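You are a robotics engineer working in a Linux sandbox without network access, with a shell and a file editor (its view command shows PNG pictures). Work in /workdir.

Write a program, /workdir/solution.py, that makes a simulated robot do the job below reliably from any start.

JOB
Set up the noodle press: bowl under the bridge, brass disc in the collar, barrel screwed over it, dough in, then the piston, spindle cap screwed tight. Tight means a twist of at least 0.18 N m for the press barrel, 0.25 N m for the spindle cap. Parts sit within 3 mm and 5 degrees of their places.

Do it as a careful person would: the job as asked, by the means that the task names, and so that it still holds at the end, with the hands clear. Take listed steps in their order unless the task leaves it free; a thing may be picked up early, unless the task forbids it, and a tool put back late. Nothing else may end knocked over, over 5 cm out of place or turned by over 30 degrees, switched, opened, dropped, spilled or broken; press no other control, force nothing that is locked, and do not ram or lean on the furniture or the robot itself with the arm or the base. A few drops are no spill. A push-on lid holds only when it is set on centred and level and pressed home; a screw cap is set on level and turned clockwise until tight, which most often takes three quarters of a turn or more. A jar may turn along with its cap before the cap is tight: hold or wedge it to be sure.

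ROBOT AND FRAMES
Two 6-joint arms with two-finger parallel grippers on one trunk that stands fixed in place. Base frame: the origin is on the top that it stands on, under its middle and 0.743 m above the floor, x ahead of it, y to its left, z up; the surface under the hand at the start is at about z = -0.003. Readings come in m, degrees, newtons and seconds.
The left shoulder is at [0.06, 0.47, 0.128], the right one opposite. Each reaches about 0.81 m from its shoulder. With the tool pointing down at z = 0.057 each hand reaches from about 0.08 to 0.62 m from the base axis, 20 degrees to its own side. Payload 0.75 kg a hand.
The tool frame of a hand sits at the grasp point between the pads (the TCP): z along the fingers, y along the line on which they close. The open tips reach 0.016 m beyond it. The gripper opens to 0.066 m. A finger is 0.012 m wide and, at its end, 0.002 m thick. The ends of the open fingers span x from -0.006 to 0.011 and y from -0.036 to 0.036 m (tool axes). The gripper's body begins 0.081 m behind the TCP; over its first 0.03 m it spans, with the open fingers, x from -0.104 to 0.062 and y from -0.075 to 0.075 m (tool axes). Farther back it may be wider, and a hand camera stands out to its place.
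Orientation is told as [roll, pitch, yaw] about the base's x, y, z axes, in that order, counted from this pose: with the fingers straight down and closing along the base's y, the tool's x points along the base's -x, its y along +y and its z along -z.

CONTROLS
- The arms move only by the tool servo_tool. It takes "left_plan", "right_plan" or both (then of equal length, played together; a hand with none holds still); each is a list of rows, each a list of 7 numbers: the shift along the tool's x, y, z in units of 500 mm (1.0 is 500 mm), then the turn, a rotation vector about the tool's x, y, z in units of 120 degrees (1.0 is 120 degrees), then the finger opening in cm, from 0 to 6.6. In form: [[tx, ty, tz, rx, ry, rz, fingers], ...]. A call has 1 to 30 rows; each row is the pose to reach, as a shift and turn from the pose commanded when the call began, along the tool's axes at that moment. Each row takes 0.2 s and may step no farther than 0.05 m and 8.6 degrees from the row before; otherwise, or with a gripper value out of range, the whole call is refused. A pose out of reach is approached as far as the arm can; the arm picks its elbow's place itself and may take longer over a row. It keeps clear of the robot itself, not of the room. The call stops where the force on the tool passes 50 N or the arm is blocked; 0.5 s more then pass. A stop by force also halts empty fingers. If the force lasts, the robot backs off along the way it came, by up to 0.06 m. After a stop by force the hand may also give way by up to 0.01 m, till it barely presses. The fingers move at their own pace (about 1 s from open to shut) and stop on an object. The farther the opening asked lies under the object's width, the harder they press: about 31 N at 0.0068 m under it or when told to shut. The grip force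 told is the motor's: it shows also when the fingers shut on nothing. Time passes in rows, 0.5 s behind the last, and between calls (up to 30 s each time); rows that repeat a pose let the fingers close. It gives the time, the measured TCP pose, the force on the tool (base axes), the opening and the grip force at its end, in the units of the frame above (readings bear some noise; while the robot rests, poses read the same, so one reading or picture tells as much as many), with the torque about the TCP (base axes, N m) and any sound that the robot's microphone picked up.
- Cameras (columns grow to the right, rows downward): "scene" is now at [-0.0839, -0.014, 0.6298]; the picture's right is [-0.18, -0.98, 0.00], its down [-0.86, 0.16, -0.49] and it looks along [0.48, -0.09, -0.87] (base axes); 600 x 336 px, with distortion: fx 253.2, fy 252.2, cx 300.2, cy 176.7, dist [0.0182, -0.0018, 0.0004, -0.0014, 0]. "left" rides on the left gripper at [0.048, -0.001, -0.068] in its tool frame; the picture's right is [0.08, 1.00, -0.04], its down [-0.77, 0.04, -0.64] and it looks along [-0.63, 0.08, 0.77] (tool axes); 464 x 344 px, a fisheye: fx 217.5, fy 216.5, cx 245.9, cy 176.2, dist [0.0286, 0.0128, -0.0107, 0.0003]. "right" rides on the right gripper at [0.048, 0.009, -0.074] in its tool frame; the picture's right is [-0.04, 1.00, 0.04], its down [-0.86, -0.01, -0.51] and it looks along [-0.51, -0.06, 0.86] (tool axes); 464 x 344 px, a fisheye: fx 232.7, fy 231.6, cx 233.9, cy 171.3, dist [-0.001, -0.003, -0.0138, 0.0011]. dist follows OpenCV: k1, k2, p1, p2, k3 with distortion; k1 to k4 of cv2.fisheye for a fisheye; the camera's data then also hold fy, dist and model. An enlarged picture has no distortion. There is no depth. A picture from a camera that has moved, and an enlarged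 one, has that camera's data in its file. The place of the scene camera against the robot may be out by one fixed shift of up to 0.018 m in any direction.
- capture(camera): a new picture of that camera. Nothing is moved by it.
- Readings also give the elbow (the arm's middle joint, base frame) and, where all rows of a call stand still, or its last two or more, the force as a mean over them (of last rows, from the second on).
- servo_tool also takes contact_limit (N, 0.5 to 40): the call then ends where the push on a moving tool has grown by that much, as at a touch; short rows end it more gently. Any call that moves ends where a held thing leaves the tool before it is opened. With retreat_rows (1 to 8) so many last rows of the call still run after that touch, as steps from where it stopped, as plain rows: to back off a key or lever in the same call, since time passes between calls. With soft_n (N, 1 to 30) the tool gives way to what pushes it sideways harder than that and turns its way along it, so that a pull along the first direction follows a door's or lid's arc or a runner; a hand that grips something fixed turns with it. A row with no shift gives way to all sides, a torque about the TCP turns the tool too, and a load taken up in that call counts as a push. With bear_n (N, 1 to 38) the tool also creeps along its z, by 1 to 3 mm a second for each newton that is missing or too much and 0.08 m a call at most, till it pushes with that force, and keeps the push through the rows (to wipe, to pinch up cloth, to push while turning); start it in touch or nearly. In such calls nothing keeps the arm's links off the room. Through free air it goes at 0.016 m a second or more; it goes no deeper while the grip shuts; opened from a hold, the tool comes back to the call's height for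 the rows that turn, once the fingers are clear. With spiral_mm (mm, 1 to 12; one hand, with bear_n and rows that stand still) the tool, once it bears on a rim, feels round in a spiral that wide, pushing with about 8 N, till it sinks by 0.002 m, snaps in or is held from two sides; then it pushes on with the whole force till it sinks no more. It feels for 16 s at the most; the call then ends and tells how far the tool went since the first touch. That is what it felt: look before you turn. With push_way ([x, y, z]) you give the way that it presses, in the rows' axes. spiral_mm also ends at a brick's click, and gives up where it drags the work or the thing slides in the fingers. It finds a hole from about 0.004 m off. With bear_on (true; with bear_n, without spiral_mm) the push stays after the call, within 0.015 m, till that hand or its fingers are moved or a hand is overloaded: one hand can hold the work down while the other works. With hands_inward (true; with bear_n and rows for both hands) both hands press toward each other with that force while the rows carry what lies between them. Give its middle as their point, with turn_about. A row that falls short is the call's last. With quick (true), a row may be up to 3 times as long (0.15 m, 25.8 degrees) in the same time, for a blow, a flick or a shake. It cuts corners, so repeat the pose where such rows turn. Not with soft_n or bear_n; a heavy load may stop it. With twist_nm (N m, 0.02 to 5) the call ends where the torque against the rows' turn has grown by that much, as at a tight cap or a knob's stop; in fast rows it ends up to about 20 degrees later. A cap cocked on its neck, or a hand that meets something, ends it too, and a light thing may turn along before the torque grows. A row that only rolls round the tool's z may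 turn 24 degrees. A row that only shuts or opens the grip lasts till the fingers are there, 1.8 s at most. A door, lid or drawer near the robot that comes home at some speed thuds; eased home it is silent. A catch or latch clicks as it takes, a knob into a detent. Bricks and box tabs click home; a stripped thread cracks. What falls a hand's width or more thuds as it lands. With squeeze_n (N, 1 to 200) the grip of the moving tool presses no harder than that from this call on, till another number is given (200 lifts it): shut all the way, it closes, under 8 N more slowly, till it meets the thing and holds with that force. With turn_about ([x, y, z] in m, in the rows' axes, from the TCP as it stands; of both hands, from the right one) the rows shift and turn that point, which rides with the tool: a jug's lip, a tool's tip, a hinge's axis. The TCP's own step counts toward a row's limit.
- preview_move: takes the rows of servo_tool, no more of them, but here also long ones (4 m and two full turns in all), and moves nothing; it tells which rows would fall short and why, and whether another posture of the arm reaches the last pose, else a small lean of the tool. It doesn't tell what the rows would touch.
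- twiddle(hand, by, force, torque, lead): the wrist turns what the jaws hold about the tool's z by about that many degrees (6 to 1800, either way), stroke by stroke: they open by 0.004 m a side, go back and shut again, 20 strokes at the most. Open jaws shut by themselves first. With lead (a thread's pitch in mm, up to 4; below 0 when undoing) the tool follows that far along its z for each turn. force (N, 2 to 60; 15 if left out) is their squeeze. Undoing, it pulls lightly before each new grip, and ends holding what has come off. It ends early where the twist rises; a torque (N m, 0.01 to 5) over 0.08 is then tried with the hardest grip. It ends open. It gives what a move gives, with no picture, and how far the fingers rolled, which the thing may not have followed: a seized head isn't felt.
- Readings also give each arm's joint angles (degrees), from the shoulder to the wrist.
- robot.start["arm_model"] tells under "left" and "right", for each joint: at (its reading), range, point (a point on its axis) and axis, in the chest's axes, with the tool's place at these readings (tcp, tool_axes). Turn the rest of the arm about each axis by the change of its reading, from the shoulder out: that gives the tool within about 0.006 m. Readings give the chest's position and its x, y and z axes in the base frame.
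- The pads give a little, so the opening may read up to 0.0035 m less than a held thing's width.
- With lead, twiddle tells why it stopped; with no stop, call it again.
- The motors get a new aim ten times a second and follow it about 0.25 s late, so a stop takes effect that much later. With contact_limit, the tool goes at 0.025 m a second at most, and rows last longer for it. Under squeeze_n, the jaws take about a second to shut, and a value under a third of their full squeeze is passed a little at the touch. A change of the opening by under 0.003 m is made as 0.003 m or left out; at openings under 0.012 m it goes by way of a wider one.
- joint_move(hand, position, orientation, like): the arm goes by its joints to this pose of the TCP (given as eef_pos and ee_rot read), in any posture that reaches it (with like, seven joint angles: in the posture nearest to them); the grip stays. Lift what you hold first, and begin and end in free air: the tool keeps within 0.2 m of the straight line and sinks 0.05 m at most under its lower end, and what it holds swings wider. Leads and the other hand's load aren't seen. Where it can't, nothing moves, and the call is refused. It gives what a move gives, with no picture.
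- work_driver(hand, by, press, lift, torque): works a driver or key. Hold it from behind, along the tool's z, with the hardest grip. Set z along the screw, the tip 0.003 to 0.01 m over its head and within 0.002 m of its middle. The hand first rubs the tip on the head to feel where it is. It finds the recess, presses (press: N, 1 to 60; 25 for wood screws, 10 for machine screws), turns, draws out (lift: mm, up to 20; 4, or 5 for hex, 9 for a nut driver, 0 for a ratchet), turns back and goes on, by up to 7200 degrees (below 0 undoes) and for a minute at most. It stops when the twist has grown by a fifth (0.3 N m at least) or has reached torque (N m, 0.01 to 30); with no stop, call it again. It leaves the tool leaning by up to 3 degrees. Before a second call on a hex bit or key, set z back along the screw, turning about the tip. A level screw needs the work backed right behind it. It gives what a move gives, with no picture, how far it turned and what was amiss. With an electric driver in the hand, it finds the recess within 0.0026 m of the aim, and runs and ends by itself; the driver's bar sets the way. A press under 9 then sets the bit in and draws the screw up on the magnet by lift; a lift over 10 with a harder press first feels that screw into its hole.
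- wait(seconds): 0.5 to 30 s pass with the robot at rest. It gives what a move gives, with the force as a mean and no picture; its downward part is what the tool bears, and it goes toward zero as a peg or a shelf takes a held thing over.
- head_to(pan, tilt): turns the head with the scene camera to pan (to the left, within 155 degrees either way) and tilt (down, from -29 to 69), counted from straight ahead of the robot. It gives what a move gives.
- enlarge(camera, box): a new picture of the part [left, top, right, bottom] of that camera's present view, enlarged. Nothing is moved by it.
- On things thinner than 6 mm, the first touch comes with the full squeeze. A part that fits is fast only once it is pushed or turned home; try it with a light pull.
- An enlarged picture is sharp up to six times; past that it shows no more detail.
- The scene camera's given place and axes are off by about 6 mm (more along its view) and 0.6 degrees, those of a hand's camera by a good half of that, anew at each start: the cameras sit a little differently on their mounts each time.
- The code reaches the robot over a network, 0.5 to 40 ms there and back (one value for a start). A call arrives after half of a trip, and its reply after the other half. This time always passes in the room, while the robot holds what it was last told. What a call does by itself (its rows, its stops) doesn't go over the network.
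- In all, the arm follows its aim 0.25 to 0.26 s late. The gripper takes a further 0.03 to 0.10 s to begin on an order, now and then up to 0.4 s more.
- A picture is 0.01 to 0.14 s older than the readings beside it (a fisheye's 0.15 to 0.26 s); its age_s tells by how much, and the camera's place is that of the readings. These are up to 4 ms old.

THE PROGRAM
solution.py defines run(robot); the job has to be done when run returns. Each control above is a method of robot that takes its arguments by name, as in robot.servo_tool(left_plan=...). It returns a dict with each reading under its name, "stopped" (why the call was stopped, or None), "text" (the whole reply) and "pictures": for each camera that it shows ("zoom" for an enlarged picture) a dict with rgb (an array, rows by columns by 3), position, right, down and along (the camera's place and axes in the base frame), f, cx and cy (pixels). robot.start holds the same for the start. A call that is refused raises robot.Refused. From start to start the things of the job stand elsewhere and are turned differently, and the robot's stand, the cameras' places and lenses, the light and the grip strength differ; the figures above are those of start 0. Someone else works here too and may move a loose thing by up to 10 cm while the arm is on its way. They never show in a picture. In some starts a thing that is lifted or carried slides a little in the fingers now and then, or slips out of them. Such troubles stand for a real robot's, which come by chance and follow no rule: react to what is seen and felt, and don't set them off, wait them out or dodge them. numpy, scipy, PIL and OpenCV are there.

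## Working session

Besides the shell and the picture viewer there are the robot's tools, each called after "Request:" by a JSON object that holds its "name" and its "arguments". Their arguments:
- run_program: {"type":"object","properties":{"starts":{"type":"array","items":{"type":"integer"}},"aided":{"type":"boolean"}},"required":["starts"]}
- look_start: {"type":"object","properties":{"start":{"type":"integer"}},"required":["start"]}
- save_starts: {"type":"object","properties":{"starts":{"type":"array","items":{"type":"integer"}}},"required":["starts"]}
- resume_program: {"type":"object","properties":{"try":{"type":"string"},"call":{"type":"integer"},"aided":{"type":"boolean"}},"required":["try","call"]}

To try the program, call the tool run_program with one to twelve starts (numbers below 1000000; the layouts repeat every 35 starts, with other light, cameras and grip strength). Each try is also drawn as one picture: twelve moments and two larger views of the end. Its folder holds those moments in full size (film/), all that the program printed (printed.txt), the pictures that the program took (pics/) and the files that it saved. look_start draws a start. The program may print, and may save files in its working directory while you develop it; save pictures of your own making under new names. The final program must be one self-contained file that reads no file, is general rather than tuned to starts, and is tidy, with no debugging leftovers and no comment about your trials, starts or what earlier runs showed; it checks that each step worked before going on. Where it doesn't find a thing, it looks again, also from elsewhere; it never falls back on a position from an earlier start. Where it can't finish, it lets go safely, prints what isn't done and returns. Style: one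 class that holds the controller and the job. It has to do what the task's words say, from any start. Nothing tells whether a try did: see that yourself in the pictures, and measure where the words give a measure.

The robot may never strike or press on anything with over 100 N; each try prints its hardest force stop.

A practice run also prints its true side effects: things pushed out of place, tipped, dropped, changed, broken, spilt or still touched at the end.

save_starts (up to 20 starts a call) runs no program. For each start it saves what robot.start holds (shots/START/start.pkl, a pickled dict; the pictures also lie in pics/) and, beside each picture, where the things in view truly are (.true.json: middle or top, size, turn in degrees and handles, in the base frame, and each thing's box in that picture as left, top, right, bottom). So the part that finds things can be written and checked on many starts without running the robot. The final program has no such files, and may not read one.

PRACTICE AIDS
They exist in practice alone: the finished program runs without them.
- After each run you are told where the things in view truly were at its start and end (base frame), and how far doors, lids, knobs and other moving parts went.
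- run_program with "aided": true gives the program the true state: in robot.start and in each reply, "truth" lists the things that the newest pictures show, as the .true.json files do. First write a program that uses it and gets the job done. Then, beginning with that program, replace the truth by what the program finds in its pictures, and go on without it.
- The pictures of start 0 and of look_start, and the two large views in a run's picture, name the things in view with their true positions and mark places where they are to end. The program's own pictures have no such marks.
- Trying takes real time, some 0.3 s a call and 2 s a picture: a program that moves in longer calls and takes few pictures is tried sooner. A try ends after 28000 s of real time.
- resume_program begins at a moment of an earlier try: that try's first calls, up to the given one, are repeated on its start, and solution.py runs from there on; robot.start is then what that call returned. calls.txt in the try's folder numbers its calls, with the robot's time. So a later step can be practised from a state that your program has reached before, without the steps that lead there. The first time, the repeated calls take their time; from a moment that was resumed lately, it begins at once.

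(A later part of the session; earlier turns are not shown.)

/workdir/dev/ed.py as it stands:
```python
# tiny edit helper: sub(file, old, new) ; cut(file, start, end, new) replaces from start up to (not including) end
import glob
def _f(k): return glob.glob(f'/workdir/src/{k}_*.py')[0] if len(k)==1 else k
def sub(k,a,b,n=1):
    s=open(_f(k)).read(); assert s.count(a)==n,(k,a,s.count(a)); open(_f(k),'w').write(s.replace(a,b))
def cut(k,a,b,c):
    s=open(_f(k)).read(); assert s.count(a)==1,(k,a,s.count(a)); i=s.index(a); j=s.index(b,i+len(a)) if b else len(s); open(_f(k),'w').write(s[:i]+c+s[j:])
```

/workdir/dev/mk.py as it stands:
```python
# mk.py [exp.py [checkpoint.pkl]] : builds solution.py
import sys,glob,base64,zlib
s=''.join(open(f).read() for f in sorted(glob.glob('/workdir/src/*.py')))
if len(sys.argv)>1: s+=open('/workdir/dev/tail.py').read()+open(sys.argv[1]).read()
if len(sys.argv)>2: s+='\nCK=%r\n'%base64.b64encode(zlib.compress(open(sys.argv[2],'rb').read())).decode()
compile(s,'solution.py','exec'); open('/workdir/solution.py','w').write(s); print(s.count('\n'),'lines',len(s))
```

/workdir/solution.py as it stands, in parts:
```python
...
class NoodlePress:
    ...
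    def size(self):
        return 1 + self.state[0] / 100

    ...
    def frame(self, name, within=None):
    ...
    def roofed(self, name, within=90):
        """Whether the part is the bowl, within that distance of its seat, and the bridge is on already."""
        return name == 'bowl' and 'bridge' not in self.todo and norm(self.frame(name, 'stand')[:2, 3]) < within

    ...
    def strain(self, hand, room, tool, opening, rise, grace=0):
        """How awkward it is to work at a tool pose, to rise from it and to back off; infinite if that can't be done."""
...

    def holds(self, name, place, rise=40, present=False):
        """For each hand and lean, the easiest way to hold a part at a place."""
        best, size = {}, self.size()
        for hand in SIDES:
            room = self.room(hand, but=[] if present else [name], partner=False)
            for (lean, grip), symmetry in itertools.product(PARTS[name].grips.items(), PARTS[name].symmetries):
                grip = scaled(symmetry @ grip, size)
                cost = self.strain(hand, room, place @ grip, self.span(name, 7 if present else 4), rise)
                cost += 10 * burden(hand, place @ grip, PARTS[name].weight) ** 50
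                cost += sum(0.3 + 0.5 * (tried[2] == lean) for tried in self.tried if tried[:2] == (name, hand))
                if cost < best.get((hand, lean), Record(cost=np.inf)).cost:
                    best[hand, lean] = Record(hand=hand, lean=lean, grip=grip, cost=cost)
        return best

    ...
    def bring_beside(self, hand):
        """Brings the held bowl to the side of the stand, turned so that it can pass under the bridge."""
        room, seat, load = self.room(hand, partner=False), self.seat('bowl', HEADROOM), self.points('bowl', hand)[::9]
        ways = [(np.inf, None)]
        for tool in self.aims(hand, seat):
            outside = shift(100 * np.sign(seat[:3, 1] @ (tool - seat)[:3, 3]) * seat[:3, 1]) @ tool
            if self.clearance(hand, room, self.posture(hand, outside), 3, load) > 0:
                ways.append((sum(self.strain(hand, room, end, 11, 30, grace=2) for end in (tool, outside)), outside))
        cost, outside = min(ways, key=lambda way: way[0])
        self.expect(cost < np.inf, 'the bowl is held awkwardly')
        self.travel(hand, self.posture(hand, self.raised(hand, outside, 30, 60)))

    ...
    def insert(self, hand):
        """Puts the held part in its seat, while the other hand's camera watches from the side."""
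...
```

```bash
cd /workdir && cat src/j_screw.py src/c_parts.py
```

```text
    # ------------------------------------------------------------ screwing

    def strokes(self, hand, name):
        """For some leans, the grips, 6 degrees apart, of a hand's longest clockwise stroke on a part.

        The barrel is pinched, so a leaning hand swings round it. The cap's bar is only driven by the fingers' edges,
        so a leaning hand just rolls.
        """
        place, room, longest = self.pivot(name), self.room(hand, but=[name], partner=False), {}
        x, y, _ = -(inverse(place) @ SHOULDERS[hand])[:3, 3]
        for lean in (0, 10, 20, 30):
            tilt, run, before = spin((180 - lean) * Y), [], None
            for step in range(0, 720, 6):
                if name == 'cap':
                    grip = spin(np.degrees(np.arctan2(y, x)) * Z) @ tilt @ spin(step * Z)
                else:
                    grip = spin(-step * Z) @ tilt
                joints, back = (self.posture(hand, place @ grip @ shift(0, 0, -d)) for d in (0, 32))
                if min(leeway(joints), leeway(back)) < 0 or self.clearance(hand, room, joints) < 5:
                    run = []
                    continue
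                run = run + [grip] if run and np.abs(joints - before).max() < 20 else [grip]
                before, longest[lean] = joints, max(longest.get(lean, []), run, key=len)
        return longest

    def plan_screwing(self, name):
        """The hand and stroke that turn a part, and the grip by which the other hand holds a post of the stand."""
        strokes = [(lean / 8 - len(grips) / 4 + 8 * (len(grips) < 40), hand, grips)
                   for hand in SIDES for lean, grips in self.strokes(hand, name).items()]
        braces, opening, best = [scaled(brace, self.size()) for brace in BRACES], self.span('stand', 7), (np.inf,)
        for effort, hand, grips in sorted(strokes, key=lambda stroke: stroke[0]):
            if effort + 0.3 < best[0]:
                room = self.room(OTHER[hand])
                sweep = [self.balls(hand, self.posture(hand, self.pivot(name) @ grip), 66) for grip in grips[::3]]
                room.robot = np.vstack([TRUNK, np.vstack(sweep) + [0, 0, 0, 8]])
                for brace in braces:
                    cost = effort + self.strain(OTHER[hand], room, self.frame('stand') @ brace, opening, 0)
                    best = min(best, (cost, hand, grips, brace), key=lambda plan: plan[0])
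        self.expect(best[0] < np.inf, f'the {name} is out of reach')
        return best[1:]

    def pivot(self, name):
        """The point at which a part is turned, with the axes of what it is screwed onto."""
        return pose(self.seat(name)[:3, :3], apply(self.frame(name), PARTS[name].turned_at * self.size() * Z))

    def wind(self, hand, path, twist):
        """Turns along postures 1.5 degrees apart, four at a time, and one at a time once the twist rises.

        Tells how far the hand went and whether the part is tight: either it came to a hard stop,
        or the pads slide on it with more than the twist given.
        """
        arm, commands = self.arms[hand], self.lead(hand, path)
        done, felt, width = 0, np.zeros(9), arm.width
        while done < len(commands):
            self.send(hand, commands[done:done + 1])
            if arm.twist > twist + 0.32:
                return 1.5 * done, True
            felt = np.r_[felt, arm.twist / twist]
            if (felt > 0.9).sum() > 24 or arm.width < width - 2.5:
                return 1.5 * done, (felt > 1.4).sum() > 4
            done += 1 if done < 4 or max(felt[-count:].mean() for count in (1, 3, 9)) > 0.65 else 4
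        return 1.5 * (done - 4), False

    def stroke(self, hand, name, grips):
        """Turns a part through the grips; tells how far it went and whether it came tight."""
        arm, pinched = self.arms[hand], name == 'barrel'

        def first():
            bar = self.frame(name, PARTS[name].base)[:3, 0]
            return 0 if pinched else np.argmin([abs(grip[:3, 1] @ bar) for grip in grips[:30]])
        arm.opening = 66 if pinched else 26
        self.travel(hand, self.posture(hand, self.pivot(name) @ grips[first()] @ shift(0, 0, -38)))
        self.loosen(name, 0, [0, 0, 0 if pinched else 45])
        self.sight(hand, name, 5)
        pivot, grips = self.pivot(name), grips[first():]
        self.approach(hand, pivot @ grips[0], 28, 1.6)
        if pinched:
            self.grip(hand, 0, squeeze_n=200)
        path = [self.posture(hand, pivot @ shift(0, 0, -pinched * (2 + i * PITCH / 60)) @ grip)
                for i, grip in enumerate(grips)]
        path = np.vstack([np.linspace(a, b, 4, endpoint=False) for a, b in zip(path, path[1:] + path[-1:])])
        turned, tight = self.wind(hand, path, PARTS[name].twist)
        turned = turned if pinched else max(0, turned - 45)
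        self.grip(hand, 66 if pinched else 44)
        self.reach(hand, self.frame(hand) @ shift(0, 0, -36), stride=10)
        self.attach(name, PARTS[name].base, spin(-turned * Z) @ shift(0, 0, -turned * PITCH / 360))
        self.loosen(name, [0, 0, 1], [0, 0, 0 if pinched else 30])
        self.loosen('stand', [1, 1, 0.1], [0.2, 0.2, 1])
        self.jostle(name)
        self.look(hand, 'bridge', name)
        return turned, tight

    def screw(self, name):
        """With the stand held, turns a part until a new stroke finds it tight at once, and checks that it is down."""
        facts = PARTS[name]
        hand, grips, brace = self.plan_screwing(name)
        other, total, tight = OTHER[hand], 0, False
        self.grasp(other, 'stand', brace)
        self.loosen('stand', [1.5, 1.5, 0.3], [0.3, 0.3, 1.5])
        while total < 1500 and not tight:
            self.expect(self.arms[other].width > self.span('stand', -2.5), 'the stand is not held')
            turned, stopped = self.stroke(hand, name, grips)
            total, tight = total + max(turned, 100), stopped and turned < 65
        self.unhand(other, 'stand')
        self.loosen('stand', [1, 1, 0.3], [0.3, 0.3, 1])
        self.loosen(name, [0.5, 0.5, 1.5], 1)
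        self.expect(self.watch(other, self.frame(name)[:3, 3], facts.base, name), f'the {name} is not seen')
        if not tight and not self.seated(name, facts.drop - 1, 4):
            self.attach(name, None)
        self.expect(tight and self.seated(name, 2, 3), f'the {name} is not screwed down tight')

    def slant(self):
        """The turn about the seat of the bridge that would set the press upright on its stand."""
        seat = self.seat('bridge')
        return seat @ pose(swing(apply(inverse(seat) @ self.frame('cap'), 46 * Z), Z)) @ inverse(seat)

    def straighten(self):
        """Checks that the top-heavy press has not tipped on its posts; if it has, it is righted by the spindle."""
        for name, turns in (('stand', 0.4), ('bridge', [5, 0.5, 0.5]), ('cap', 1)):
            self.loosen(name, 0.5, turns)
        names = 'stand', 'barrel', 'cap'
        self.look('scene', *names, margin=15)
        self.expect(any(self.watch(hand, self.points('barrel').mean(0), *names) for hand in SIDES),
                    'the press is not seen')
        if norm(turn_vector(self.slant())) < 3:
            return
        self.make_room()
        holds = self.holds('cap', self.frame('cap'), 0, present=True).values()
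        self.expect(holds, 'the tipped press is out of reach')
        hold = min(holds, key=lambda hold: hold.cost)
        self.tried.append(('cap', hold.hand, hold.lean))
        self.grasp(hold.hand, 'cap', hold.grip)
        self.reach(hold.hand, self.slant() @ self.frame(hold.hand), stride=2, touching=True)
        self.attach('bridge', 'stand', inverse(self.frame('bridge')) @ self.slant() @ self.frame('bridge'))
        self.unhand(hold.hand, 'cap')
        raise RuntimeError('the press had tipped on its posts')

    # ------------------------------------------------------------ the job

    def advance(self):
        """Takes the next step: gets to know an arm, hands a part on, puts it in, screws it tight or checks it all."""
        self.survey()
        for hand, arm in self.arms.items():
            if not arm.calibrated:
                return self.calibrate(hand)
        if self.shaken:
            return self.review()
        name = self.todo[0]
        if name not in PARTS:
            self.straighten()
            self.review()
        elif self.nodes[name].parent != PARTS[name].base:
            cost, hold, spot = self.route(name)
            if cost == np.inf:
                for other in self.parts(but=['stand']):
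                    self.forget(other)
                raise RuntimeError(f'there is no way to take the {name}')
            self.pick(name, hold)
            if spot is not None:
                return self.set_down(hold.hand, spot)
            self.insert(hold.hand)
            if PARTS[name].twist:
                return None
        elif PARTS[name].twist:
            self.screw(name)
        return self.todo.remove(name)

    def put_back(self, hand):
        """Lowers the held part where it was taken until it rests, however it may hang in the fingers by now."""
        origin = self.arms[hand].taken_at
        self.reach(hand, shift(0, 0, 30) @ self.frame(hand), stride=10)
        self.park(OTHER[hand])
        self.travel(hand, self.posture(hand, self.raised(hand, origin, 40, 110)))
        for rise in np.arange((self.frame(hand) - origin)[2, 3] - 7, -7, -7):
            self.reach(hand, shift(0, 0, rise) @ origin, touching=rise < 70)
            if rise + 13 < (self.frame(hand) - origin)[2, 3] < 80:
                return

    def unload(self, hand):
        """Puts back what a hand holds, unless it is in the press. What the hand has lost may have hit the press."""
        name = self.arms[hand].load
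        self.grip(hand, 0)
        self.shaken = not self.holding(hand) and norm(self.frame(name, 'stand')[:2, 3]) < 200
        carried = self.holding(hand) and not (self.roofed(name) or self.seated(name, PARTS[name].drop + 4, 4, 8))
        if carried:
            self.put_back(hand)
        self.nodes[name].known = carried
        self.release(hand)

    def make_room(self):
        """Empties the hands and takes them out of the way, the freer one first."""
        def gap(hand):
            return self.clearance(hand, self.room(hand, partner=False), self.joints(hand), self.arms[hand].width)
        for hand, arm in self.arms.items():
            if arm.load:
                self.unload(hand)
        for hand, arm in self.arms.items():
            if gap(hand) < 8:
                self.grip(hand, arm.width + 10, squeeze_n=200)
                self.reach(hand, self.frame(hand) @ shift(0, 0, -30), stride=10)
        for hand in sorted(SIDES, key=gap, reverse=True):
            self.park(hand)

    def run(self):
        setbacks = 0
        while setbacks < SETBACKS + 3:
            try:
                self.make_room()
                if not self.todo or setbacks >= SETBACKS:
                    break
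                self.advance()
            except (RuntimeError, self.robot.Refused) as trouble:
                print('Setback:', trouble)
                setbacks += 1
        print('Not done: ' + ', '.join(self.todo) if self.todo else 'The noodle press is set up.')


def run(robot):
    NoodlePress(robot).run()


# ---------------------------------------------------------------- the parts, at their nominal size

def puck(radius, height, bevel, frame=np.eye(4)):
    return [lathe([(0, 0), (radius - bevel, 0), (radius, bevel), (radius, height - bevel), (radius - bevel, height),
                   (0, height)], (1, 2, 3, 4), (2,), frame)]


def pinches(height, depth, leans, radius=0, slope=0):
    """Tool poses that put the spot depth behind the fingertips on a part, by their lean from its axis."""
    return {signed: shift(0, radius, height) @ spin(-slope * X) @ spin((180 - signed) * Y) @ shift(-3, 0, depth - 16)
            for lean in leans for signed in (lean, -lean)}


def part(shape, tint, tilts=(0,), step=15, reversible=False, **facts):
    """A part lies at one of its tilts; it serves as well when turned by a step or, if reversible, upside down."""
    points = skin(shape)
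    ends = [np.eye(4)] + reversible * [shift(0, 0, points[:, 2].max()) @ spin(180 * X)]
    return Record(shape=shape, skin=points, tint=tint, tilts=tilts,
                  symmetries=[end @ spin(bearing * Z) for end in ends for bearing in range(0, 360, step)],
                  **{'squeeze': 200, 'twist': 0, 'weight': 1, **facts})


RED, GREEN, BLUE = ((0.3, 2), (-1, 0.5)), ((-2, -0.17), (-1, -0.05)), ((-1, -0.17), (0, 1))
BRASS, PALE = ((-0.12, 0.6), (-3, -0.3)), ((-0.25, 0.33), (-0.35, 0.25))
STEEL = ((-0.35, 0.35), (-0.5, 0.35))
POST = [(8.66, 13), (8.66, 67.7), (4.8, 67.7), (4.8, 87.5), (2.9, 90.9), (0, 90.9)]
POSTS = [shift(-71.7, 0, 0), shift(71.7, 0, 0)]
DOUGH = (20.25, 42.5, 3.85)
PITCH = 2

# A part ends seat above the origin of its base. It first meets the press entry above that, and is let go drop above it.
PARTS = {
    'stand': part(
        [rounded_box(91.8, 59.6, 13, 2.5), lathe([(29.5, 13), (29.5, 16.8), (25.3, 16.8), (25.3, 13)], range(4))]
        + [lathe(POST, (1, 2, 4), (0, 2), post) for post in POSTS], RED, width=9.6),
    'bowl': part(
        [lathe([(0, 0), (21.8, 0), (21.8, 5), (28.5, 8), (40.3, 15), (47.6, 26), (51.5, 36.35), (52.4, 40.2),
                (53, 43.2), (51.35, 43.2), (44.6, 26), (37.3, 16), (19.2, 5.45), (0, 5.45)],
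               (1, 6, 7, 8, 9, 12), range(1, 6))], PALE,
        base='stand', seat=13, entry=4, drop=0, play=1.8, width=3, grips=pinches(36, 7, (0, 15, 30, 45), 50, 18)),
    'bridge': part(
        [hull(grid((-85, 85), (-27.8, 27.8), (0, 11.55))),
         lathe([(24.7, 11.55), (24.7, 17.5), (23.4, 17.5), (22.55, 16.5), (22.55, 11.55), (18.4, 11.55)],
               range(6), (0,))] + [lathe([(5.66, 11.55)], (0,), (), post) for post in POSTS], STEEL, step=180,
        base='stand', seat=67.7, entry=23.2, drop=0, play=2, width=55.6, grips=pinches(7.5, 5, (0, 15, 30, 45)),
        weight=2.5),
    'disc': part(
        puck(21.75, 14.5, 1), BRASS, (0, 20, 90),
        base='bridge', seat=11.55, entry=6, drop=2, play=1.8, width=43.5, grips=pinches(10.5, 4, (0, 15, 30, 45))),
    'barrel': part(
        [lathe([(26.2, 0), (28.45, 0), (28.45, 11.66), (25.07, 14.55), (25.07, 77), (24.55, 87), (23.5, 87),
                (22.64, 85), (22.64, 7.1), (26.3, 7.1), (26.2, 0)], (0, 1, 2, 3, 5, 6, 8, 9), (1, 3))],
        STEEL, (0, 93),
        base='bridge', seat=11.55, entry=14.5, drop=4.5, play=2.5, width=50.1, grips=pinches(58, 12, range(0, 91, 15)),
        weight=2, twist=0.18, turned_at=82),
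    'dough': part(
        puck(*DOUGH), PALE, (0, 90), reversible=True,
        base='barrel', seat=14.5, entry=72.5, drop=54, play=5, width=40.5, grips=pinches(31, 6, range(0, 61, 15)),
        squeeze=3),
    'piston': part(
        puck(21.93, 23.2, 1.4), GREEN, (0, 20, 90), reversible=True,
        base='barrel', seat=57, entry=30, drop=20, play=3, width=43.9, grips=pinches(18, 4, (0, 15, 30, 45))),
    'cap': part(
        [lathe([(0, 10.6), (25.05, 10.6), (26, 0), (28.1, 0), (28.1, 16.7), (9.8, 16.7), (9.8, 27.3), (4.5, 27.3),
                (4.5, 90.9), (7.6, 90.9), (7.6, 104.5), (0, 104.5)], (1, 2, 3, 4, 5, 6, 9, 10), (3, 5, 7, 9)),
         lathe([(0, -40.5), (4.15, -40.5), (4.15, 40.5), (0, 40.5)], (1, 2), (1,), pose(turn(90 * Y), 97.7 * Z))],
        STEEL, (0, 103),
        base='barrel', seat=76.6, entry=10.4, drop=4.7, play=3, width=9, grips=pinches(46, 10, (45, 60, 75, 90)),
        weight=1.5, twist=0.25, turned_at=100),
    'steel disc': part(puck(21.75, 14.5, 1), PALE),
}
BRACES = [post @ spin(bearing * Z) @ grip for post in POSTS for bearing in range(0, 360, 20)
          for grip in pinches(88, 5, (30, 45, 60, 75)).values()]
# Parts of like shape are told apart by the share of their surface that has a tint: at least and at most so much.
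MARKS = {'disc': (BRASS, 0.1, 1), 'steel disc': (BRASS, 0, 0.1), 'dough': (PALE, 0.45, 1), 'piston': (GREEN, 0.25, 1)}
ORDER = ('bowl', 'bridge', 'disc', 'barrel', 'dough', 'piston', 'cap', 'last check')
```

```bash
cd /workdir && cat src/h_move.py src/f_belief.py; head -20 src/a_geom.py
```

```text
    # ------------------------------------------------------------ moving

    def room(self, hand, but=(), partner=True):
        """What a hand has to keep clear of."""
        other = OTHER[hand]
        posture = self.joints(other) if partner else PARKED
        names = self.parts(but=[*but, self.arms[hand].load])
        return Record(tree=cKDTree(np.vstack([self.points(name) for name in names] + [TRUNK[:1, :3]])),
                      robot=np.vstack([TRUNK, self.balls(other, posture, self.arms[other].width)]))

    def clearance(self, hand, room, joints, opening=66, load=None):
        """The least gap round an arm in a posture; load are the points of what it holds, in the tool's frame."""
        balls = self.balls(hand, joints, opening)
        if load is not None:
            load = apply(self.frame(hand + ' base') @ chain(SIDES[hand], joints)[0], load)
            balls = np.vstack([balls, np.c_[load, np.full(len(load), 3)]])
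        centres = balls[:, :3]
        gaps = [room.tree.query(centres, distance_upper_bound=90)[0], centres[:, 2] - self.floor(centres, 4),
                (cdist(centres, room.robot[:, :3]) - room.robot[:, 3]).min(1) - 15]
        return (np.min(gaps, 0) - balls[:, 3]).min()

    def send(self, hand, commands, **options):
        """Asks the joints of an arm for these angles, one row each."""
        arm = self.arms[hand]
        for piece in np.array_split(commands, 1 + (len(commands) - 1) // 29):
            moves = [inverse(chain(arm.side, arm.command)[0]) @ chain(arm.side, joints)[0] for joints in piece]
            rows = [np.r_[move[:3, 3] / 500, turn_vector(move) / 120, arm.opening / 10].round(7).tolist()
                    for move in moves]
            reply = self.robot.servo_tool(**{hand + '_plan': rows + rows[-1:]}, **options)
            self.read(reply)
            arm.command = piece[-1]
            if reply['stopped'] or 'out of reach' in reply['text']:
                for halted in self.arms.values() if reply['stopped'] else [arm]:
                    halted.command = halted.reading
            self.expect(not reply['stopped'], reply['stopped'])
            self.expect(np.abs(arm.reading - piece[-1]).max() < 12, 'a pose was not reached')

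    def lead(self, hand, path):
        """The commands that run an arm through true postures: each joint is led by its friction."""
        arm = self.arms[hand]
        commands, before = [arm.command], arm.reading
        for joints in np.array(path) - self.joints(hand) + arm.reading:
            step = np.where(np.abs(joints - before) > 0.06, joints - before, 0)
            commands.append(np.where(step != 0, joints + FRICTION * np.sign(step), commands[-1]))
            before = before + step
        return np.array(commands[1:])

    def move(self, hand, path, touching=False):
        """Runs an arm through true postures. In free air, its readings then tell anew where its command stands."""
        arm, run = self.arms[hand], np.zeros(6)
        for step in np.diff([self.joints(hand), *path], axis=0):
            run = np.where((run * step < 0) & (np.abs(step) > 0.06), step, run + step)
        self.send(hand, self.lead(hand, path))
        if not touching:
            lead = np.clip(arm.command - arm.reading, -FRICTION, FRICTION)
            arm.command = arm.reading + np.where(np.abs(run) > 0.4, FRICTION * np.sign(run), lead)
        self.expect(not arm.load or self.holding(hand), f'the {arm.load} has slipped out')

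    def steps(self, hand, postures):
        """Postures close enough together to be rows, along straight lines between the given ones."""
        path = []
        for a, b in zip(postures, postures[1:]):
            tools = [chain(SIDES[hand], joints)[0] for joints in np.linspace(a, b, 7)]
            moves = np.array([offset(*pair) for pair in zip(tools, tools[1:])]).reshape(-1, 2, 3)
            path += list(np.linspace(a, b, 2 + int(6 * (norm(moves, axis=2) / [30, 5.8]).max()))[1:])
        return path

    def travel(self, hand, goal):
        """Moves an arm to a posture through free air."""
        arm, start, room = self.arms[hand], self.joints(hand), self.room(hand)
        if np.abs(goal - start).max() < 0.5:
            return
        load = self.points(arm.load, hand)[::9] if arm.load else None

        def gap(joints):
            return self.clearance(hand, room, joints, max(arm.width, arm.opening), load)

        def wanted(joints, margin):
            return min(margin, *(least + margin * np.abs(joints - end)[:3].max() / 35 for end, least in ends))
        ends = [(start, gap(start) - 2), (goal, gap(goal) - 2)]
        routes = [[start, goal]]
        for _ in range(150):
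            bulge = self.random.uniform([-30, -50, -40, 0, -20, 0], [30, 0, 40, 0, 20, 0]) * self.random.uniform(0.2, 1)
            shares = np.sort(self.random.uniform(-0.2, 1.2, self.random.integers(1, 3)).clip(0, 1))
            routes.append([start, *((start + s * (goal - start) + bulge).clip(LOWEST, HIGHEST) for s in shares), goal])
        routes.sort(key=lambda route: norm(np.diff(route, axis=0), axis=1).sum())
        for margin, route in itertools.product((50, 30, 15), routes):
            path = self.steps(hand, route)
            if all(gap(joints) > wanted(joints, margin) for joints in self.random.permutation(path)):
                return self.move(hand, path)
        raise RuntimeError('there is no free way')

    def reach(self, hand, tool, stride=20, touching=False):
        """Moves the tool straight to a pose."""
        start = self.frame(hand)
        move = offset(tool, start)
        count = 1 + int(max(norm(move[:3]) / stride, norm(move[3:]) / 5))
        path = [self.posture(hand, nudged(start, move * (i + 1) / count)) for i in range(count)]
        self.move(hand, np.clip(path, LOWEST - 6, HIGHEST + 6), touching)

    def raised(self, hand, tool, least, most):
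        """A tool pose raised as far as the arm can follow, within bounds."""
        for rise in np.linspace(most, least, 4):
            joints = self.posture(hand, shift(0, 0, rise) @ tool)
            if leeway(joints) > 0 and np.abs(joints - self.posture(hand, shift(0, 0, least) @ tool)).max() < 30:
                break
        return shift(0, 0, rise) @ tool

    def settle(self, hand, tool, spot, onward, tolerance):
        """Brings a spot of the tool exactly to where it is in a pose, from which the tool will go onward.

        The joints stick and jump, so each takes a slow run-up in the direction in which it will go on.
        """
        goal = self.posture(hand, tool)
        run_up = RUN_UP * np.where(self.posture(hand, shift(5 * onward) @ tool) > goal, 1, -1)
        for count in range(8):
            aim = goal + 0.4 * (count > 1) * (self.joints(hand) - goal)
            start = aim - run_up
            self.move(hand, self.steps(hand, [self.joints(hand), start]) + list(np.linspace(start, aim, 6)))
            miss = offset(tool @ shift(spot), self.frame(hand) @ shift(spot))
            aside = miss[:3] - 0.75 * onward * (miss[:3] @ onward)
            if norm(np.r_[aside, 0.5 * miss[3:]]) < tolerance * (1 + count / 7):
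                return

    def grip(self, hand, opening, **options):
        self.arms[hand].opening = float(np.clip(opening, 0, 66))
        self.send(hand, [self.arms[hand].command] * 2, **options)

    def park(self, hand):
        self.arms[hand].opening = 66
        if np.abs(self.joints(hand) - PARKED).max() > 5:
            self.travel(hand, PARKED)


# ---------------------------------------------------------------- the controller and the job

APPROACH = 55
BOARD = 9.7
HEADROOM = 7
WORKTOP = (660, 570)
MATCH = 0.45
SETBACKS = 20


class NoodlePress:
    """A step that does not work out raises RuntimeError; run() then makes room, looks round and takes it up again."""

    def __init__(self, robot):
        self.robot = robot
        self.random = np.random.default_rng(0)
        self.state, self.covariance, self.nodes = np.zeros(0), np.zeros((0, 0)), {}
        self.board = Record(rays=None, sides=np.zeros((1, 3)))
        self.todo = list(ORDER)
        self.missed, self.tried, self.shaken = [], [], False
        self.add('size', [2.5])
        self.add('height', [7])
        self.arms = {}
        for hand, side in SIDES.items():
            tool = tool_pose(robot.start, hand)
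            joints = solve(side, inverse(SHOULDERS[hand]) @ tool)
            self.arms[hand] = Record(side=side, reading=joints, command=joints, opening=66, width=66, twist=0,
                                     load=None, taken_at=None, calibrated=False)
            self.add(hand, [1.3, 0.7, 0.7, 3, 2, 3, *SLACK])
            self.add(hand + ' base', [5, 5, 1.5, 0.5, 0.5, 0.1], SHOULDERS[hand])
            self.add(hand + ' camera', [2.5, 2.5, 3, 0.4, 0.4, 0.4],
                     inverse(tool) @ camera_pose(robot.start['pictures'][hand]), hand)
        robot.head_to(pan=0, tilt=62)
        scene = robot.capture(camera='scene')['pictures']['scene']
        self.add('scene camera', [7, 7, 9, 0.5, 0.5, 0.5], camera_pose(scene))

    @staticmethod
    def expect(condition, otherwise):
        if not condition:
            raise RuntimeError(otherwise)

    # ------------------------------------------------------------ belief: a Kalman filter over a tree of frames

    def add(self, name, doubts, local=np.eye(4), parent=None):
        """Starts the belief about something afresh, with these standard deviations."""
        if name not in self.nodes:
            self.nodes[name] = Record(slot=slice(len(self.state), len(self.state) + len(doubts)))
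            self.state = np.pad(self.state, (0, len(doubts)))
            self.covariance = np.pad(self.covariance, (0, len(doubts)))
        node = self.nodes[name]
        node.local, node.parent, node.known = local, parent, True
        self.state[node.slot] = self.covariance[node.slot] = self.covariance[:, node.slot] = 0
        self.covariance[node.slot, node.slot] = np.diag(np.square(doubts))

    def size(self):
        return 1 + self.state[0] / 100

    def top(self):
        """Height of the board."""
        return BOARD + self.state[1]

    def joints(self, hand):
        """The true joint angles: their readings, plus fixed offsets, plus a slack that changes with the posture."""
        return self.arms[hand].reading + self.state[self.nodes[hand].slot].reshape(2, 6).sum(0)

    def frame(self, name, within=None):
        if within:
            return inverse(self.frame(within)) @ self.frame(name)
        if name in SIDES:
            return self.frame(name + ' base') @ chain(SIDES[name], self.joints(name))[0]
        node = self.nodes[name]
        local = nudged(node.local, self.state[node.slot])
        return self.frame(node.parent) @ local if node.parent else local

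    def posture(self, hand, tool):
        return solve(SIDES[hand], inverse(self.frame(hand + ' base')) @ tool)

    def balls(self, hand, joints, opening):
        return arm_balls(SIDES[hand], self.frame(hand + ' base'), joints, opening)

    def slopes(self, quantity):
        """Derivative by the state of the pose that quantity() gives."""
        state, middle = self.state, quantity()
        result = np.zeros((6, len(state)))
        for i, step in enumerate(np.eye(len(state)) * 0.01):
            self.state = state + step
            moved = quantity()
            if not np.array_equal(moved, middle):
                result[:, i] = offset(moved, middle) / 0.01
        self.state = state
        return result

    def fuse(self, slopes, surprise, information):
        """Takes in a measured pose that lies by surprise off the believed one."""
        across = self.covariance @ slopes.T
        gain = across @ information @ inverse(np.eye(6) + slopes @ across @ information)
        self.state = self.state + gain @ surprise
        self.covariance -= gain @ across.T
        self.covariance = (self.covariance + self.covariance.T) / 2

    def attach(self, name, parent, move=np.eye(4)):
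        """From now on the part goes with the parent, after a move in its own axes."""
        node, change = self.nodes[name], np.eye(len(self.state))
        change[node.slot] = self.slopes(lambda: self.frame(name, parent) @ move)
        self.covariance = change @ self.covariance @ change.T
        node.local, node.parent, self.state[node.slot] = self.frame(name, parent) @ move, parent, 0

    def loosen(self, name, shifts, turns):
        """Allows that a part has moved about this much along and about its parent's axes."""
        node = self.nodes[name]
        steps = np.diag(np.r_[np.ones(3) * shifts, np.ones(3) * turns])
        if node.parent in SIDES:
            steps[3:, :3] = np.cross(np.radians(steps[3:, 3:]), self.frame(name, node.parent)[:3, 3] - 10 * Z)
        self.covariance[node.slot, node.slot] += steps.T @ steps

    def read(self, reply):
        for hand, arm in self.arms.items():
            reading = solve(arm.side, inverse(SHOULDERS[hand]) @ tool_pose(reply, hand))
            told = np.delete(reply[hand + '_joint angles'], 2)
            reading = reading if np.abs(reading - told).max() < 1 else told
            kept = np.exp(-0.005 - np.abs(reading - arm.reading).max() / 30)
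            slack = slice(self.nodes[hand].slot.start + 6, self.nodes[hand].slot.stop)
            self.state[slack] *= kept
            self.covariance[slack] *= kept
            self.covariance[:, slack] *= kept
            self.covariance[slack, slack] += (1 - kept ** 2) * np.diag(np.square(SLACK))
            arm.reading, arm.width = reading, 1000 * reply[hand + '_width']
            arm.twist = -tool_pose(reply, hand)[:3, 2] @ reply[hand + '_ft_torque']

    def parts(self, but=()):
        """The parts whose places are known."""
        return [name for name in PARTS if name in self.nodes and self.nodes[name].known and name not in but]

    def points(self, name, within=None):
        return apply(self.frame(name, within), PARTS[name].skin * self.size())

    def shape(self, name):
        """The solids of a part; the dough is squashed by a grip."""
        hand = self.nodes[name].parent
        if name == 'dough' and hand in SIDES:
            squash = np.clip(1 - (self.arms[hand].width + 0.5) / self.span(name, 0), 0, 0.5)
            across = self.frame(hand, name)[:, 1]
            return puck(*DOUGH, np.eye(4) - squash * np.outer(across, across))
        return PARTS[name].shape

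    def floor(self, points, margin=0):
        """Height of the board or the table under the points."""
        return self.top() - BOARD * (points[:, :2] @ self.board.sides[:, :2].T + self.board.sides[:, 2] > margin).any(1)
"""Sets up the noodle press: bowl, bridge, brass disc, barrel, dough, piston and spindle cap.

Lengths are in millimetres, angles in degrees and poses are 4 x 4 matrices.
"""
import itertools
from types import SimpleNamespace as Record

import cv2
import numpy as np
from numpy.linalg import inv as inverse, norm
from scipy.spatial import ConvexHull, cKDTree
from scipy.spatial.distance import cdist
from scipy.spatial.transform import Rotation

X, Y, Z = np.eye(3)


# ---------------------------------------------------------------- poses

def unit(v):
```

```bash
cd /workdir && cat dev/x_tuck.py; echo ------; cat dev/tail.py; echo ------; cat dev/full.py; ls runs | tail -20; ls runs/046_start228 | head -40
```

```text
def displace(s,d):
    s.make_room()
    hold=min(s.holds('bowl',s.frame('bowl'),10,present=True).values(),key=lambda h:h.cost); h=hold.hand
    s.grasp(h,'bowl',hold.grip); t=s.frame(h); y=s.frame('stand')[:3,1]; y=y*np.sign(y@(t-s.frame('stand'))[:3,3])
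    for p in (7*Z,7*Z+d*y,(3 if abs(d)<90 else -13)*Z+d*y): s.reach(h,shift(p)@t,stride=3,touching=True)
    s.unhand(h,'bowl'); s.make_room(); tr(s,'stand','bowl')
def main(s):
    s.run(); tr(s,'stand','bowl','bridge','cap')
    for d in (9,-20,50,125):
        s.note('displace',d); displace(s,d); s.todo=['last check']; s.run(); tr(s,'stand','bowl','bridge','cap')
------


import pickle,time,traceback,os
np.set_printoptions(suppress=True,precision=2,linewidth=200)
TRUE={'noodle press stand':'stand','blue-rimmed bowl':'bowl','press bridge':'bridge','brass noodle disc':'disc','rice dough roll':'dough','green piston':'piston','press barrel':'barrel','spindle cap':'cap','slotted steel disc':'steel disc'}
def tpose(t):
    c=np.array(t['centre'])*1000; R=turn(t['yaw']*Z)
    if t['tilt']>45: R=R@turn(t['tilt']*X)
    return pose(R,c-R[:,2]*t['size'][2]*500)
class Spy:
    def __init__(s,r): s._r=r; s.start=r.start; s.Refused=r.Refused; s.n=0; s.z=-1; s.truth={}; s.last=r.start; s.t=0; s.take(r.start)
    def take(s,r):
        s.fresh=set()
        for t in r.get('truth') or []: s.truth[TRUE.get(t['name'],t['name'])]=t; s.fresh.add(TRUE.get(t['name']))
        if 'left_width' in r: s.last=r; s.t=r['time']
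    def __getattr__(s,k):
        def f(**kw):
            s.n+=1
            try: r=getattr(s._r,k)(**kw)
            except s.Refused as e: LOG('REFUSED',s.n,k,e); raise
            s.z+=k=='enlarge'; s.take(r)
            if k=='servo_tool':
                x=[l for l in r['text'].split('\n') if l and not l.startswith(('time','left_','right_','chest','head','left joints','right joints','stops so far'))]
                if x: LOG('TEXT',s.n,x)
            return r
        return f
LOGF=[]; TW=[]
def LOG(*a):
    if not LOGF: LOGF.append(open('log.txt','w'))
    import re; print(re.sub(' +',' ',' '.join(map(str,a))).replace('[ ','[').replace(' ]',']'),file=LOGF[0],flush=True)
class Dev(NoodlePress):
    def __init__(s,robot):
        s.fits=[]; s.moves=[]; s.t0=time.time(); super().__init__(Spy(robot))
    def err(s,name):
        t=s.robot.truth.get(name)
        if not t or name not in s.robot.fresh: return ''
        T=s.frame(name); c=apply(T,[0,0,PARTS[name].skin[:,2].max()/2*s.size()])
        return f"err {(c-np.array(t['centre'])*1000).round(1)} tilt {angle(T[:3,2],Z):.1f}/{t['tilt']}"
    def measure(s,camera,view,name,*a,**k):
        g=s.sighting(camera,name); shape=s.shape(name)
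        sl=s.slopes(lambda:s.sighting(camera,name)); sp=sl@s.covariance@sl.T
        snap=pickle.dumps({k:getattr(s,k) for k in('state','nodes','arms','board')})
        f=super().measure(camera,view,name,*a,**k)
        LOG(f'  {s.robot.n} look {camera} {name} {"sc" if f.good else "BAD"} {f.score:.2f} sh {f.share:.2f} odd {f.oddness:.0f}',f.surprise.round(1),s.err(name))
        s.fits.append(dict(n=s.robot.n,z=s.robot.z,camera=camera,name=name,guess=g,spread=sp,fit=vars(f),focal=view.focal,centre=view.centre,snap=snap,parent=s.nodes[name].parent,truth=s.robot.truth.get(name) if name in s.robot.fresh else None,px=trace(view,shape,f.place).pixels.astype(np.float32)))
        return f
    def move(s,hand,path,touching=False):
        a=s.arms[hand]; q0=a.reading; want=path[-1]-s.joints(hand)+a.reading; c0=a.command
        try: super().move(hand,path,touching)
        finally:
            e=offset(chain(a.side,a.reading)[0],chain(a.side,want)[0]); m=offset(chain(a.side,want)[0],chain(a.side,q0)[0])
            LOG(f'  {s.robot.n} move {hand} n{len(path)} t{s.robot.t}',m[:3].round(),'miss',e.round(1),'F',np.round(s.robot.last[hand+'_contact_force']),'w',round(a.width,1))
            s.moves.append(dict(h=hand,q0=q0,want=want,q=a.reading,c0=c0,c=a.command,n=len(path),touching=touching,load=a.load,F=s.robot.last[hand+'_contact_force'],M=s.robot.last[hand+'_ft_torque'],call=s.robot.n))
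    def send(s,hand,*a,**k):
        super().send(hand,*a,**k); TW.append(round(100*s.arms[hand].twist))
    def wind(s,hand,*a):
        TW.clear(); o=OTHER[hand]; p=s.frame(o)
        try: return super().wind(hand,*a)
        finally: LOG(f'= {s.robot.n} wind n{len(TW)} med{np.median(TW or [0]):.0f} max{max(TW or [0])}',*TW[-14 if max(TW or [0])>14 else -1:],'| F',np.round(s.robot.last[hand+'_contact_force']),'brace',offset(s.frame(o),p)[:3].round())
    def settle(s,hand,tool,spot,onward,*a,**k):
        n=s.robot.n; r=super().settle(hand,tool,spot,onward,*a,**k); LOG(f'  {s.robot.n} settled in {s.robot.n-n}',offset(s.frame(hand)@shift(spot),tool@shift(spot)).round(1)); return r
    def grip(s,hand,opening,**k):
        r=super().grip(hand,opening,**k); LOG(f'  {s.robot.n} grip {hand} {opening:.1f} -> {s.arms[hand].width:.1f}',s.robot.last[hand+'_grip_force']); return r
    def seated(s,name,*a,**k):
        r=super().seated(name,*a,**k); p=inverse(s.seat(name))@s.frame(name); LOG(f'= {s.robot.n} seated {name} {r}',p[:3,3].round(1),round(angle(p[:3,2],Z),1)); return r
    def route(s,name,*a,**k):
        r=super().route(name,*a,**k); LOG(f'= route {name} cost {r[0]:.1f}',r[1] and (r[1].hand,round(180-angle(r[1].grip[:3,2],Z))),None if r[2] is None else r[2][:3,3]); return r
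    def seek(s,camera,names):
        super().seek(camera,names); LOG(f'= {s.robot.n} seek {camera}',[(n,s.frame(n)[:3,3].round().tolist(),round(angle(s.frame(n)[:3,2],Z))) if n in s.parts() else (n,None) for n in names])
    def check_bracket(s,hand):
        r=super().check_bracket(hand); LOG(f'= {s.robot.n} bracket {hand} {r}',s.state[s.nodes[hand+' camera'].slot].round(1)); return r
    def calibrate(s,hand):
        super().calibrate(hand); LOG(f'= {s.robot.n} calibrated {hand}',*[s.state[s.nodes[hand+k].slot][:6].round(1) for k in('',' base',' camera')])
    def plan_screwing(s,name):
        r=super().plan_screwing(name); LOG(f'= {s.robot.n} screwing {name}',r[0],len(r[1]),round(180-angle(r[1][0][:3,2],Z)),r[2] is not None and (round(180-angle(r[2][:3,2],Z)),r[2][2,0]>0)); return r
    def stroke(s,hand,name,grips):
        r=super().stroke(hand,name,grips); LOG(f'= {s.robot.n} stroke',*r,(inverse(s.seat(name))@s.frame(name))[:3,3].round(1)); return r
    def slant(s):
        r=super().slant(); LOG(f'= {s.robot.n} slant',turn_vector(r).round(1),[(n,s.robot.truth[n]['tilt']) for n in('stand','bridge','cap') if n in s.robot.truth]); return r
    def lift(s,hand):
        a=s.frame(hand)
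        try: super().lift(hand)
        finally: LOG(f'= {s.robot.n} lift',a[:3,3].round(),offset(s.frame(hand),a)[:3].round())
    def ground(s,name):
        a=s.frame(name); super().ground(name); d=offset(s.frame(name),a)[:3]
        if norm(d)>5: LOG(f'= {s.robot.n} ground {name}',d.round(),s.err(name))
    def guarded(s,f):
        try: return f()
        except RuntimeError as e: LOG(f'== {s.robot.n} t{s.robot.t} SETBACK',str(e)[:90].split(';')[0],*dict.fromkeys([x.name for x in traceback.extract_tb(e.__traceback__)][2:])); raise
    def make_room(s): return s.guarded(super().make_room)
    def advance(s):
        s.checkpoint(s.todo[0]); return s.guarded(super().advance)
    def note(s,*a): LOG(f'== {s.robot.n} t{s.robot.t} real{time.time()-s.t0:.0f} cpu{time.process_time():.0f} top{s.top():.1f} size{s.size():.3f}',*a)
    def checkpoint(s,tag):
        s.note('checkpoint',tag); pickle.dump(({k:v for k,v in vars(s).items() if k not in('robot','fits','moves','t0')},{c:{k:(v if k!='rgb' else v.shape) for k,v in p.items()} for c,p in s.robot.start['pictures'].items()},s.robot.n),open(f'ck_{s.robot.n}_{tag}.pkl','wb'))
    def save(s): pickle.dump(s.fits,open('fits.pkl','wb')); pickle.dump(s.moves,open('moves.pkl','wb'))
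def tr(s,*names):
    s.robot.capture(camera='scene'); LOG('   truth',[(n,(np.array(s.robot.truth[n]['centre'])*1000).round().tolist(),s.robot.truth[n]['yaw'],s.robot.truth[n]['tilt']) for n in names if n in s.robot.fresh])
def restore(robot):
    import base64,zlib
    d,p,n=pickle.loads(zlib.decompress(base64.b64decode(CK))); s=Dev.__new__(Dev); s.shaken=False; vars(s).update(d); s.fits=[]; s.moves=[]; s.t0=time.time()
    for v in p.values(): v['rgb']=np.zeros(v['rgb'],np.uint8)
    s.robot=Spy(robot); s.robot.n=n; s.robot.start={**robot.start,'pictures':p}; return s
def main(s): s.run(); tr(s,*PARTS)
def run(robot):
    s=restore(robot) if 'CK' in globals() else Dev(robot)
    try: main(s)
    except Exception: LOG(traceback.format_exc()); print(traceback.format_exc()[-600:])
    s.note('end',s.todo); s.save()
------

041_start220
041_start221
042_start214
043_start214
044_start219
045_start184
046_start214
046_start219
046_start222
046_start223
046_start224
046_start225
046_start226
046_start227
046_start228
046_start229
046_start230
047_start222
048_start222
049_start228
calls.txt
ck_125_disc.pkl
ck_166_barrel.pkl
ck_203_barrel.pkl
ck_29_bowl.pkl
ck_372_dough.pkl
ck_408_piston.pkl
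ck_443_cap.pkl
ck_476_cap.pkl
ck_48_bowl.pkl
ck_4_bowl.pkl
ck_680_last check.pkl
ck_87_bridge.pkl
film
film.png
fits.pkl
log.txt
moves.pkl
pics
printed.txt
solution.py
```

```bash
cd /workdir && cat src/e_arm.py; cat runs/049*/printed.txt | head -80
```

```text
# ---------------------------------------------------------------- the arms

SIDES = {'left': -1, 'right': 1}
SHOULDERS = {hand: shift(60, -470 * side, 128.05) for hand, side in SIDES.items()}
OTHER = {'left': 'right', 'right': 'left'}
UPPER_ARM, FOREARM, HAND, BEND = 305.94, 300.0, 199.7, 11.31
LOWEST = np.array([-168, -98, 35, -168, 12, -168])
HIGHEST = np.array([168, 67, 172, 168, 122, 168])
SLACK = (0.08, 0.08, 0.08, 0.3, 0.25, 0.3)
FRICTION = np.array([0.13, 0.7, 0.35, 0.16, 0.2, 0.1])
RUN_UP = np.array([0.45, 0.8, 0.9, 0.7, 0.7, 0.7])
PARKED = np.array([5.0, -15, 100, 0, 95, 0])
LOOKOUT = np.array([0.0, -10, 85, 0, 90, 0])
TRUNK = np.vstack([[(0, 0, 10, 60)], [(-z / 12, 0, z, 42) for z in range(60, 700, 40)],
                   grid([60], (-470, 470), [128], [62]),
                   grid((0, 60, 120), (-530, -470, -410, 410, 470, 530), [40], [55])])
# Balls (x, y, z, radius) round the gripper's body, with some room to spare for the sag of the arm.
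GRIPPER_BODY = np.vstack([grid((-20, 2, 24), range(-63, 64, 18), [-94], [20]),
                          grid((-96, -72, -48), (-10, 10), [-100], [18]), [(-80, 0, -124, 35), (-48, 0, -132, 31)],
                          [(48, 0, -98, 19), (55, -8, -79, 28), (55, 10, -79, 28)],
                          grid([0], [0], (-125, -160, -200), [43])])


def chain(side, joints):
    """Tool pose, wrist and elbow, as seen from the shoulder, for the six joint angles."""
    waist = turn(side * joints[0] * Z)
    forearm = waist @ turn((joints[1] + joints[2]) * Y)
    tool = forearm @ turn(side * joints[3] * Z) @ turn(joints[4] * Y) @ turn(side * joints[5] * Z)
    elbow = UPPER_ARM * waist @ turn((joints[1] + BEND) * Y)[:, 2]
    wrist = elbow + FOREARM * forearm[:, 2]
    return pose(tool, wrist + HAND * tool[:, 2]), wrist, elbow


def solve(side, tool):
    """Joint angles for a tool pose as seen from the shoulder; leeway() tells whether the arm can take them."""
    x, y, z = tool[:3, 3] - HAND * tool[:3, 2]
    cosine = np.clip((x * x + y * y + z * z - UPPER_ARM ** 2 - FOREARM ** 2) / (2 * UPPER_ARM * FOREARM), -1, 1)
    elbow = np.arccos(cosine)
    lift = np.arctan2(np.hypot(x, y), z) - np.arctan2(FOREARM * np.sin(elbow), UPPER_ARM + FOREARM * cosine)
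    waist, lift, elbow = np.degrees([np.arctan2(y, x), lift, elbow])
    rest = (turn(waist * Z) @ turn((lift + elbow) * Y)).T @ tool[:3, :3]
    swivel, pitch, roll = np.degrees([np.arctan2(rest[1, 2], rest[0, 2]), np.arccos(np.clip(rest[2, 2], -1, 1)),
                                      np.arctan2(rest[2, 1], -rest[2, 0])])
    return np.array([side * waist, lift - BEND, elbow + BEND, side * swivel, pitch, side * roll])


def leeway(joints):
    """How far the joints are from their limits; below zero beyond them."""
    return min((joints - LOWEST).min(), (HIGHEST - joints).min())


def burden(hand, tool, weight):
    """The share of its strength that a shoulder needs to lift the arm and a weight, in newtons, at a tool pose."""
    wrist, tip = (norm((tool @ shift(0, 0, -back) - SHOULDERS[hand])[:2, 3]) for back in (HAND, 0))
    return (13.5 * wrist + (4 + weight) * tip) / 11700


def finger_balls():
    """One finger as balls (x, y, z, radius), with its pad at y = 0."""
    balls = []
    for back in (1, 4, 7.5, 12, 18, 25, 34, 45, 58, 72, 88):
        taper = min(back, 72)
        radius = 0.9 + 0.125 * taper
        low, high = radius - 2.5 - 0.35 * taper, 8.5 + 0.37 * taper - radius
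        balls += [(x, radius, 16 - back, radius) for x in np.linspace(low, high, 4)]
    return np.array(balls)


FINGER = finger_balls()


def arm_balls(side, base, joints, opening):
    tool, wrist, elbow = chain(side, joints)
    finger = FINGER + [0, opening / 2, 0, 0]
    hand = np.vstack([finger, finger * [1, -1, 1, 1], GRIPPER_BODY])
    balls = np.vstack([np.c_[apply(tool, hand[:, :3]), hand[:, 3]], np.linspace([*wrist, 32], [*elbow, 42], 8),
                       np.linspace([*elbow, 45], [0, 0, 0, 55], 7)[:3]])
    return np.c_[apply(base, balls[:, :3]), balls[:, 3]]


def fingertips(opening):
    """The ends of the two fingers as they look, in the tool's frame."""
    tip = np.vstack([grid((-1.73, 8.11), (0.1, 1.88), [16]), grid((-9.27, 20.12), (0.1, 13.79), [-30])])
    return [hull((tip + opening / 2 * Y) * [1, side, 1]) for side in (1, -1)]


def behind_balls(balls, points, eye, margin):
    """Which points the balls, grown by the margin, hide from the eye."""
    centres, lengths = balls[:, :3] - eye, norm(points - eye, axis=1, keepdims=True)
    along = (points - eye) / lengths @ centres.T
    room = (centres ** 2).sum(1) - (balls[:, 3] + margin) ** 2
    return ((along > np.sqrt(np.abs(room))) & (along < lengths) & (room > 0)).any(1)
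The noodle press is set up.
The noodle press is set up.
The noodle press is set up.
Setback: the bowl does not go in
Setback: the bowl is not in the hand
The noodle press is set up.
3,1]; y=y*np.sign(y@(t-s.frame('stand'))[:3,3])
    ~~~~~~~^^^^^^^^^^^^^^^^^^^^
  File "solution.py", line 1192, in grasp
    self.approach(hand, self.frame(name) @ grip, 22, 1.3)
    ~~~~~~~~~~~~~^^^^^^^^^^^^^^^^^^^^^^^^^^^^^^^^^^^^^^^^
  File "solution.py", line 1177, in approach
    self.expect(offset(tool, self.frame(hand))[:3] @ tool[:3, 2] < 6, 'the hand has met something')
    ~~~~~~~~~~~^^^^^^^^^^^^^^^^^^^^^^^^^^^^^^^^^^^^^^^^^^^^^^^^^^^^^^^^^^^^^^^^^^^^^^^^^^^^^^^^^^^^
  File "solution.py", line 585, in expect
    raise RuntimeError(otherwise)
RuntimeError: the hand has met something
```

```bash
cd /workdir && cp -r src dev/src_d && python3 - <<'E'
import sys; sys.path.insert(0,'/workdir/dev')
from ed import *
sub('i','''    def holds(self, name, place, rise=40, present=False):''','''    def lengthwise(self, tool, place):
        """How far a tool is from a place along the bridge; under it, the bowl has most room when held at its side."""
        return abs(self.frame('stand')[:3, 0] @ (tool - place)[:3, 3])

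    def holds(self, name, place, rise=40, present=False):''')
sub('i','''                cost += sum(0.3 + 0.5''','''                cost += self.lengthwise(place @ grip, place) / 5 if roofed else 0
                cost += sum(0.3 + 0.5''')
sub('i','''        best, size = {}, self.size()
''','''        best, size, roofed = {}, self.size(), self.roofed(name)
''')
sub('i','''                ways.append((sum(self.strain(hand, room, end, 11, 30, grace=2) for end in (tool, outside)), outside))
''','''                cost = sum(self.strain(hand, room, end, 11, 30, grace=2) for end in (tool, outside))
                ways.append((cost + self.lengthwise(tool, seat) / 5, outside))
''')
E
sed -i 's/for d in (9,-20,50,125)/for d in (50,125,-35)/' dev/x_tuck.py
python3 dev/mk.py dev/x_tuck.py runs/046_start228/ck_680* && sed -i 's/^SETBACKS = 20/SETBACKS = 4/' solution.py
```

```text
1730 lines 202788
```

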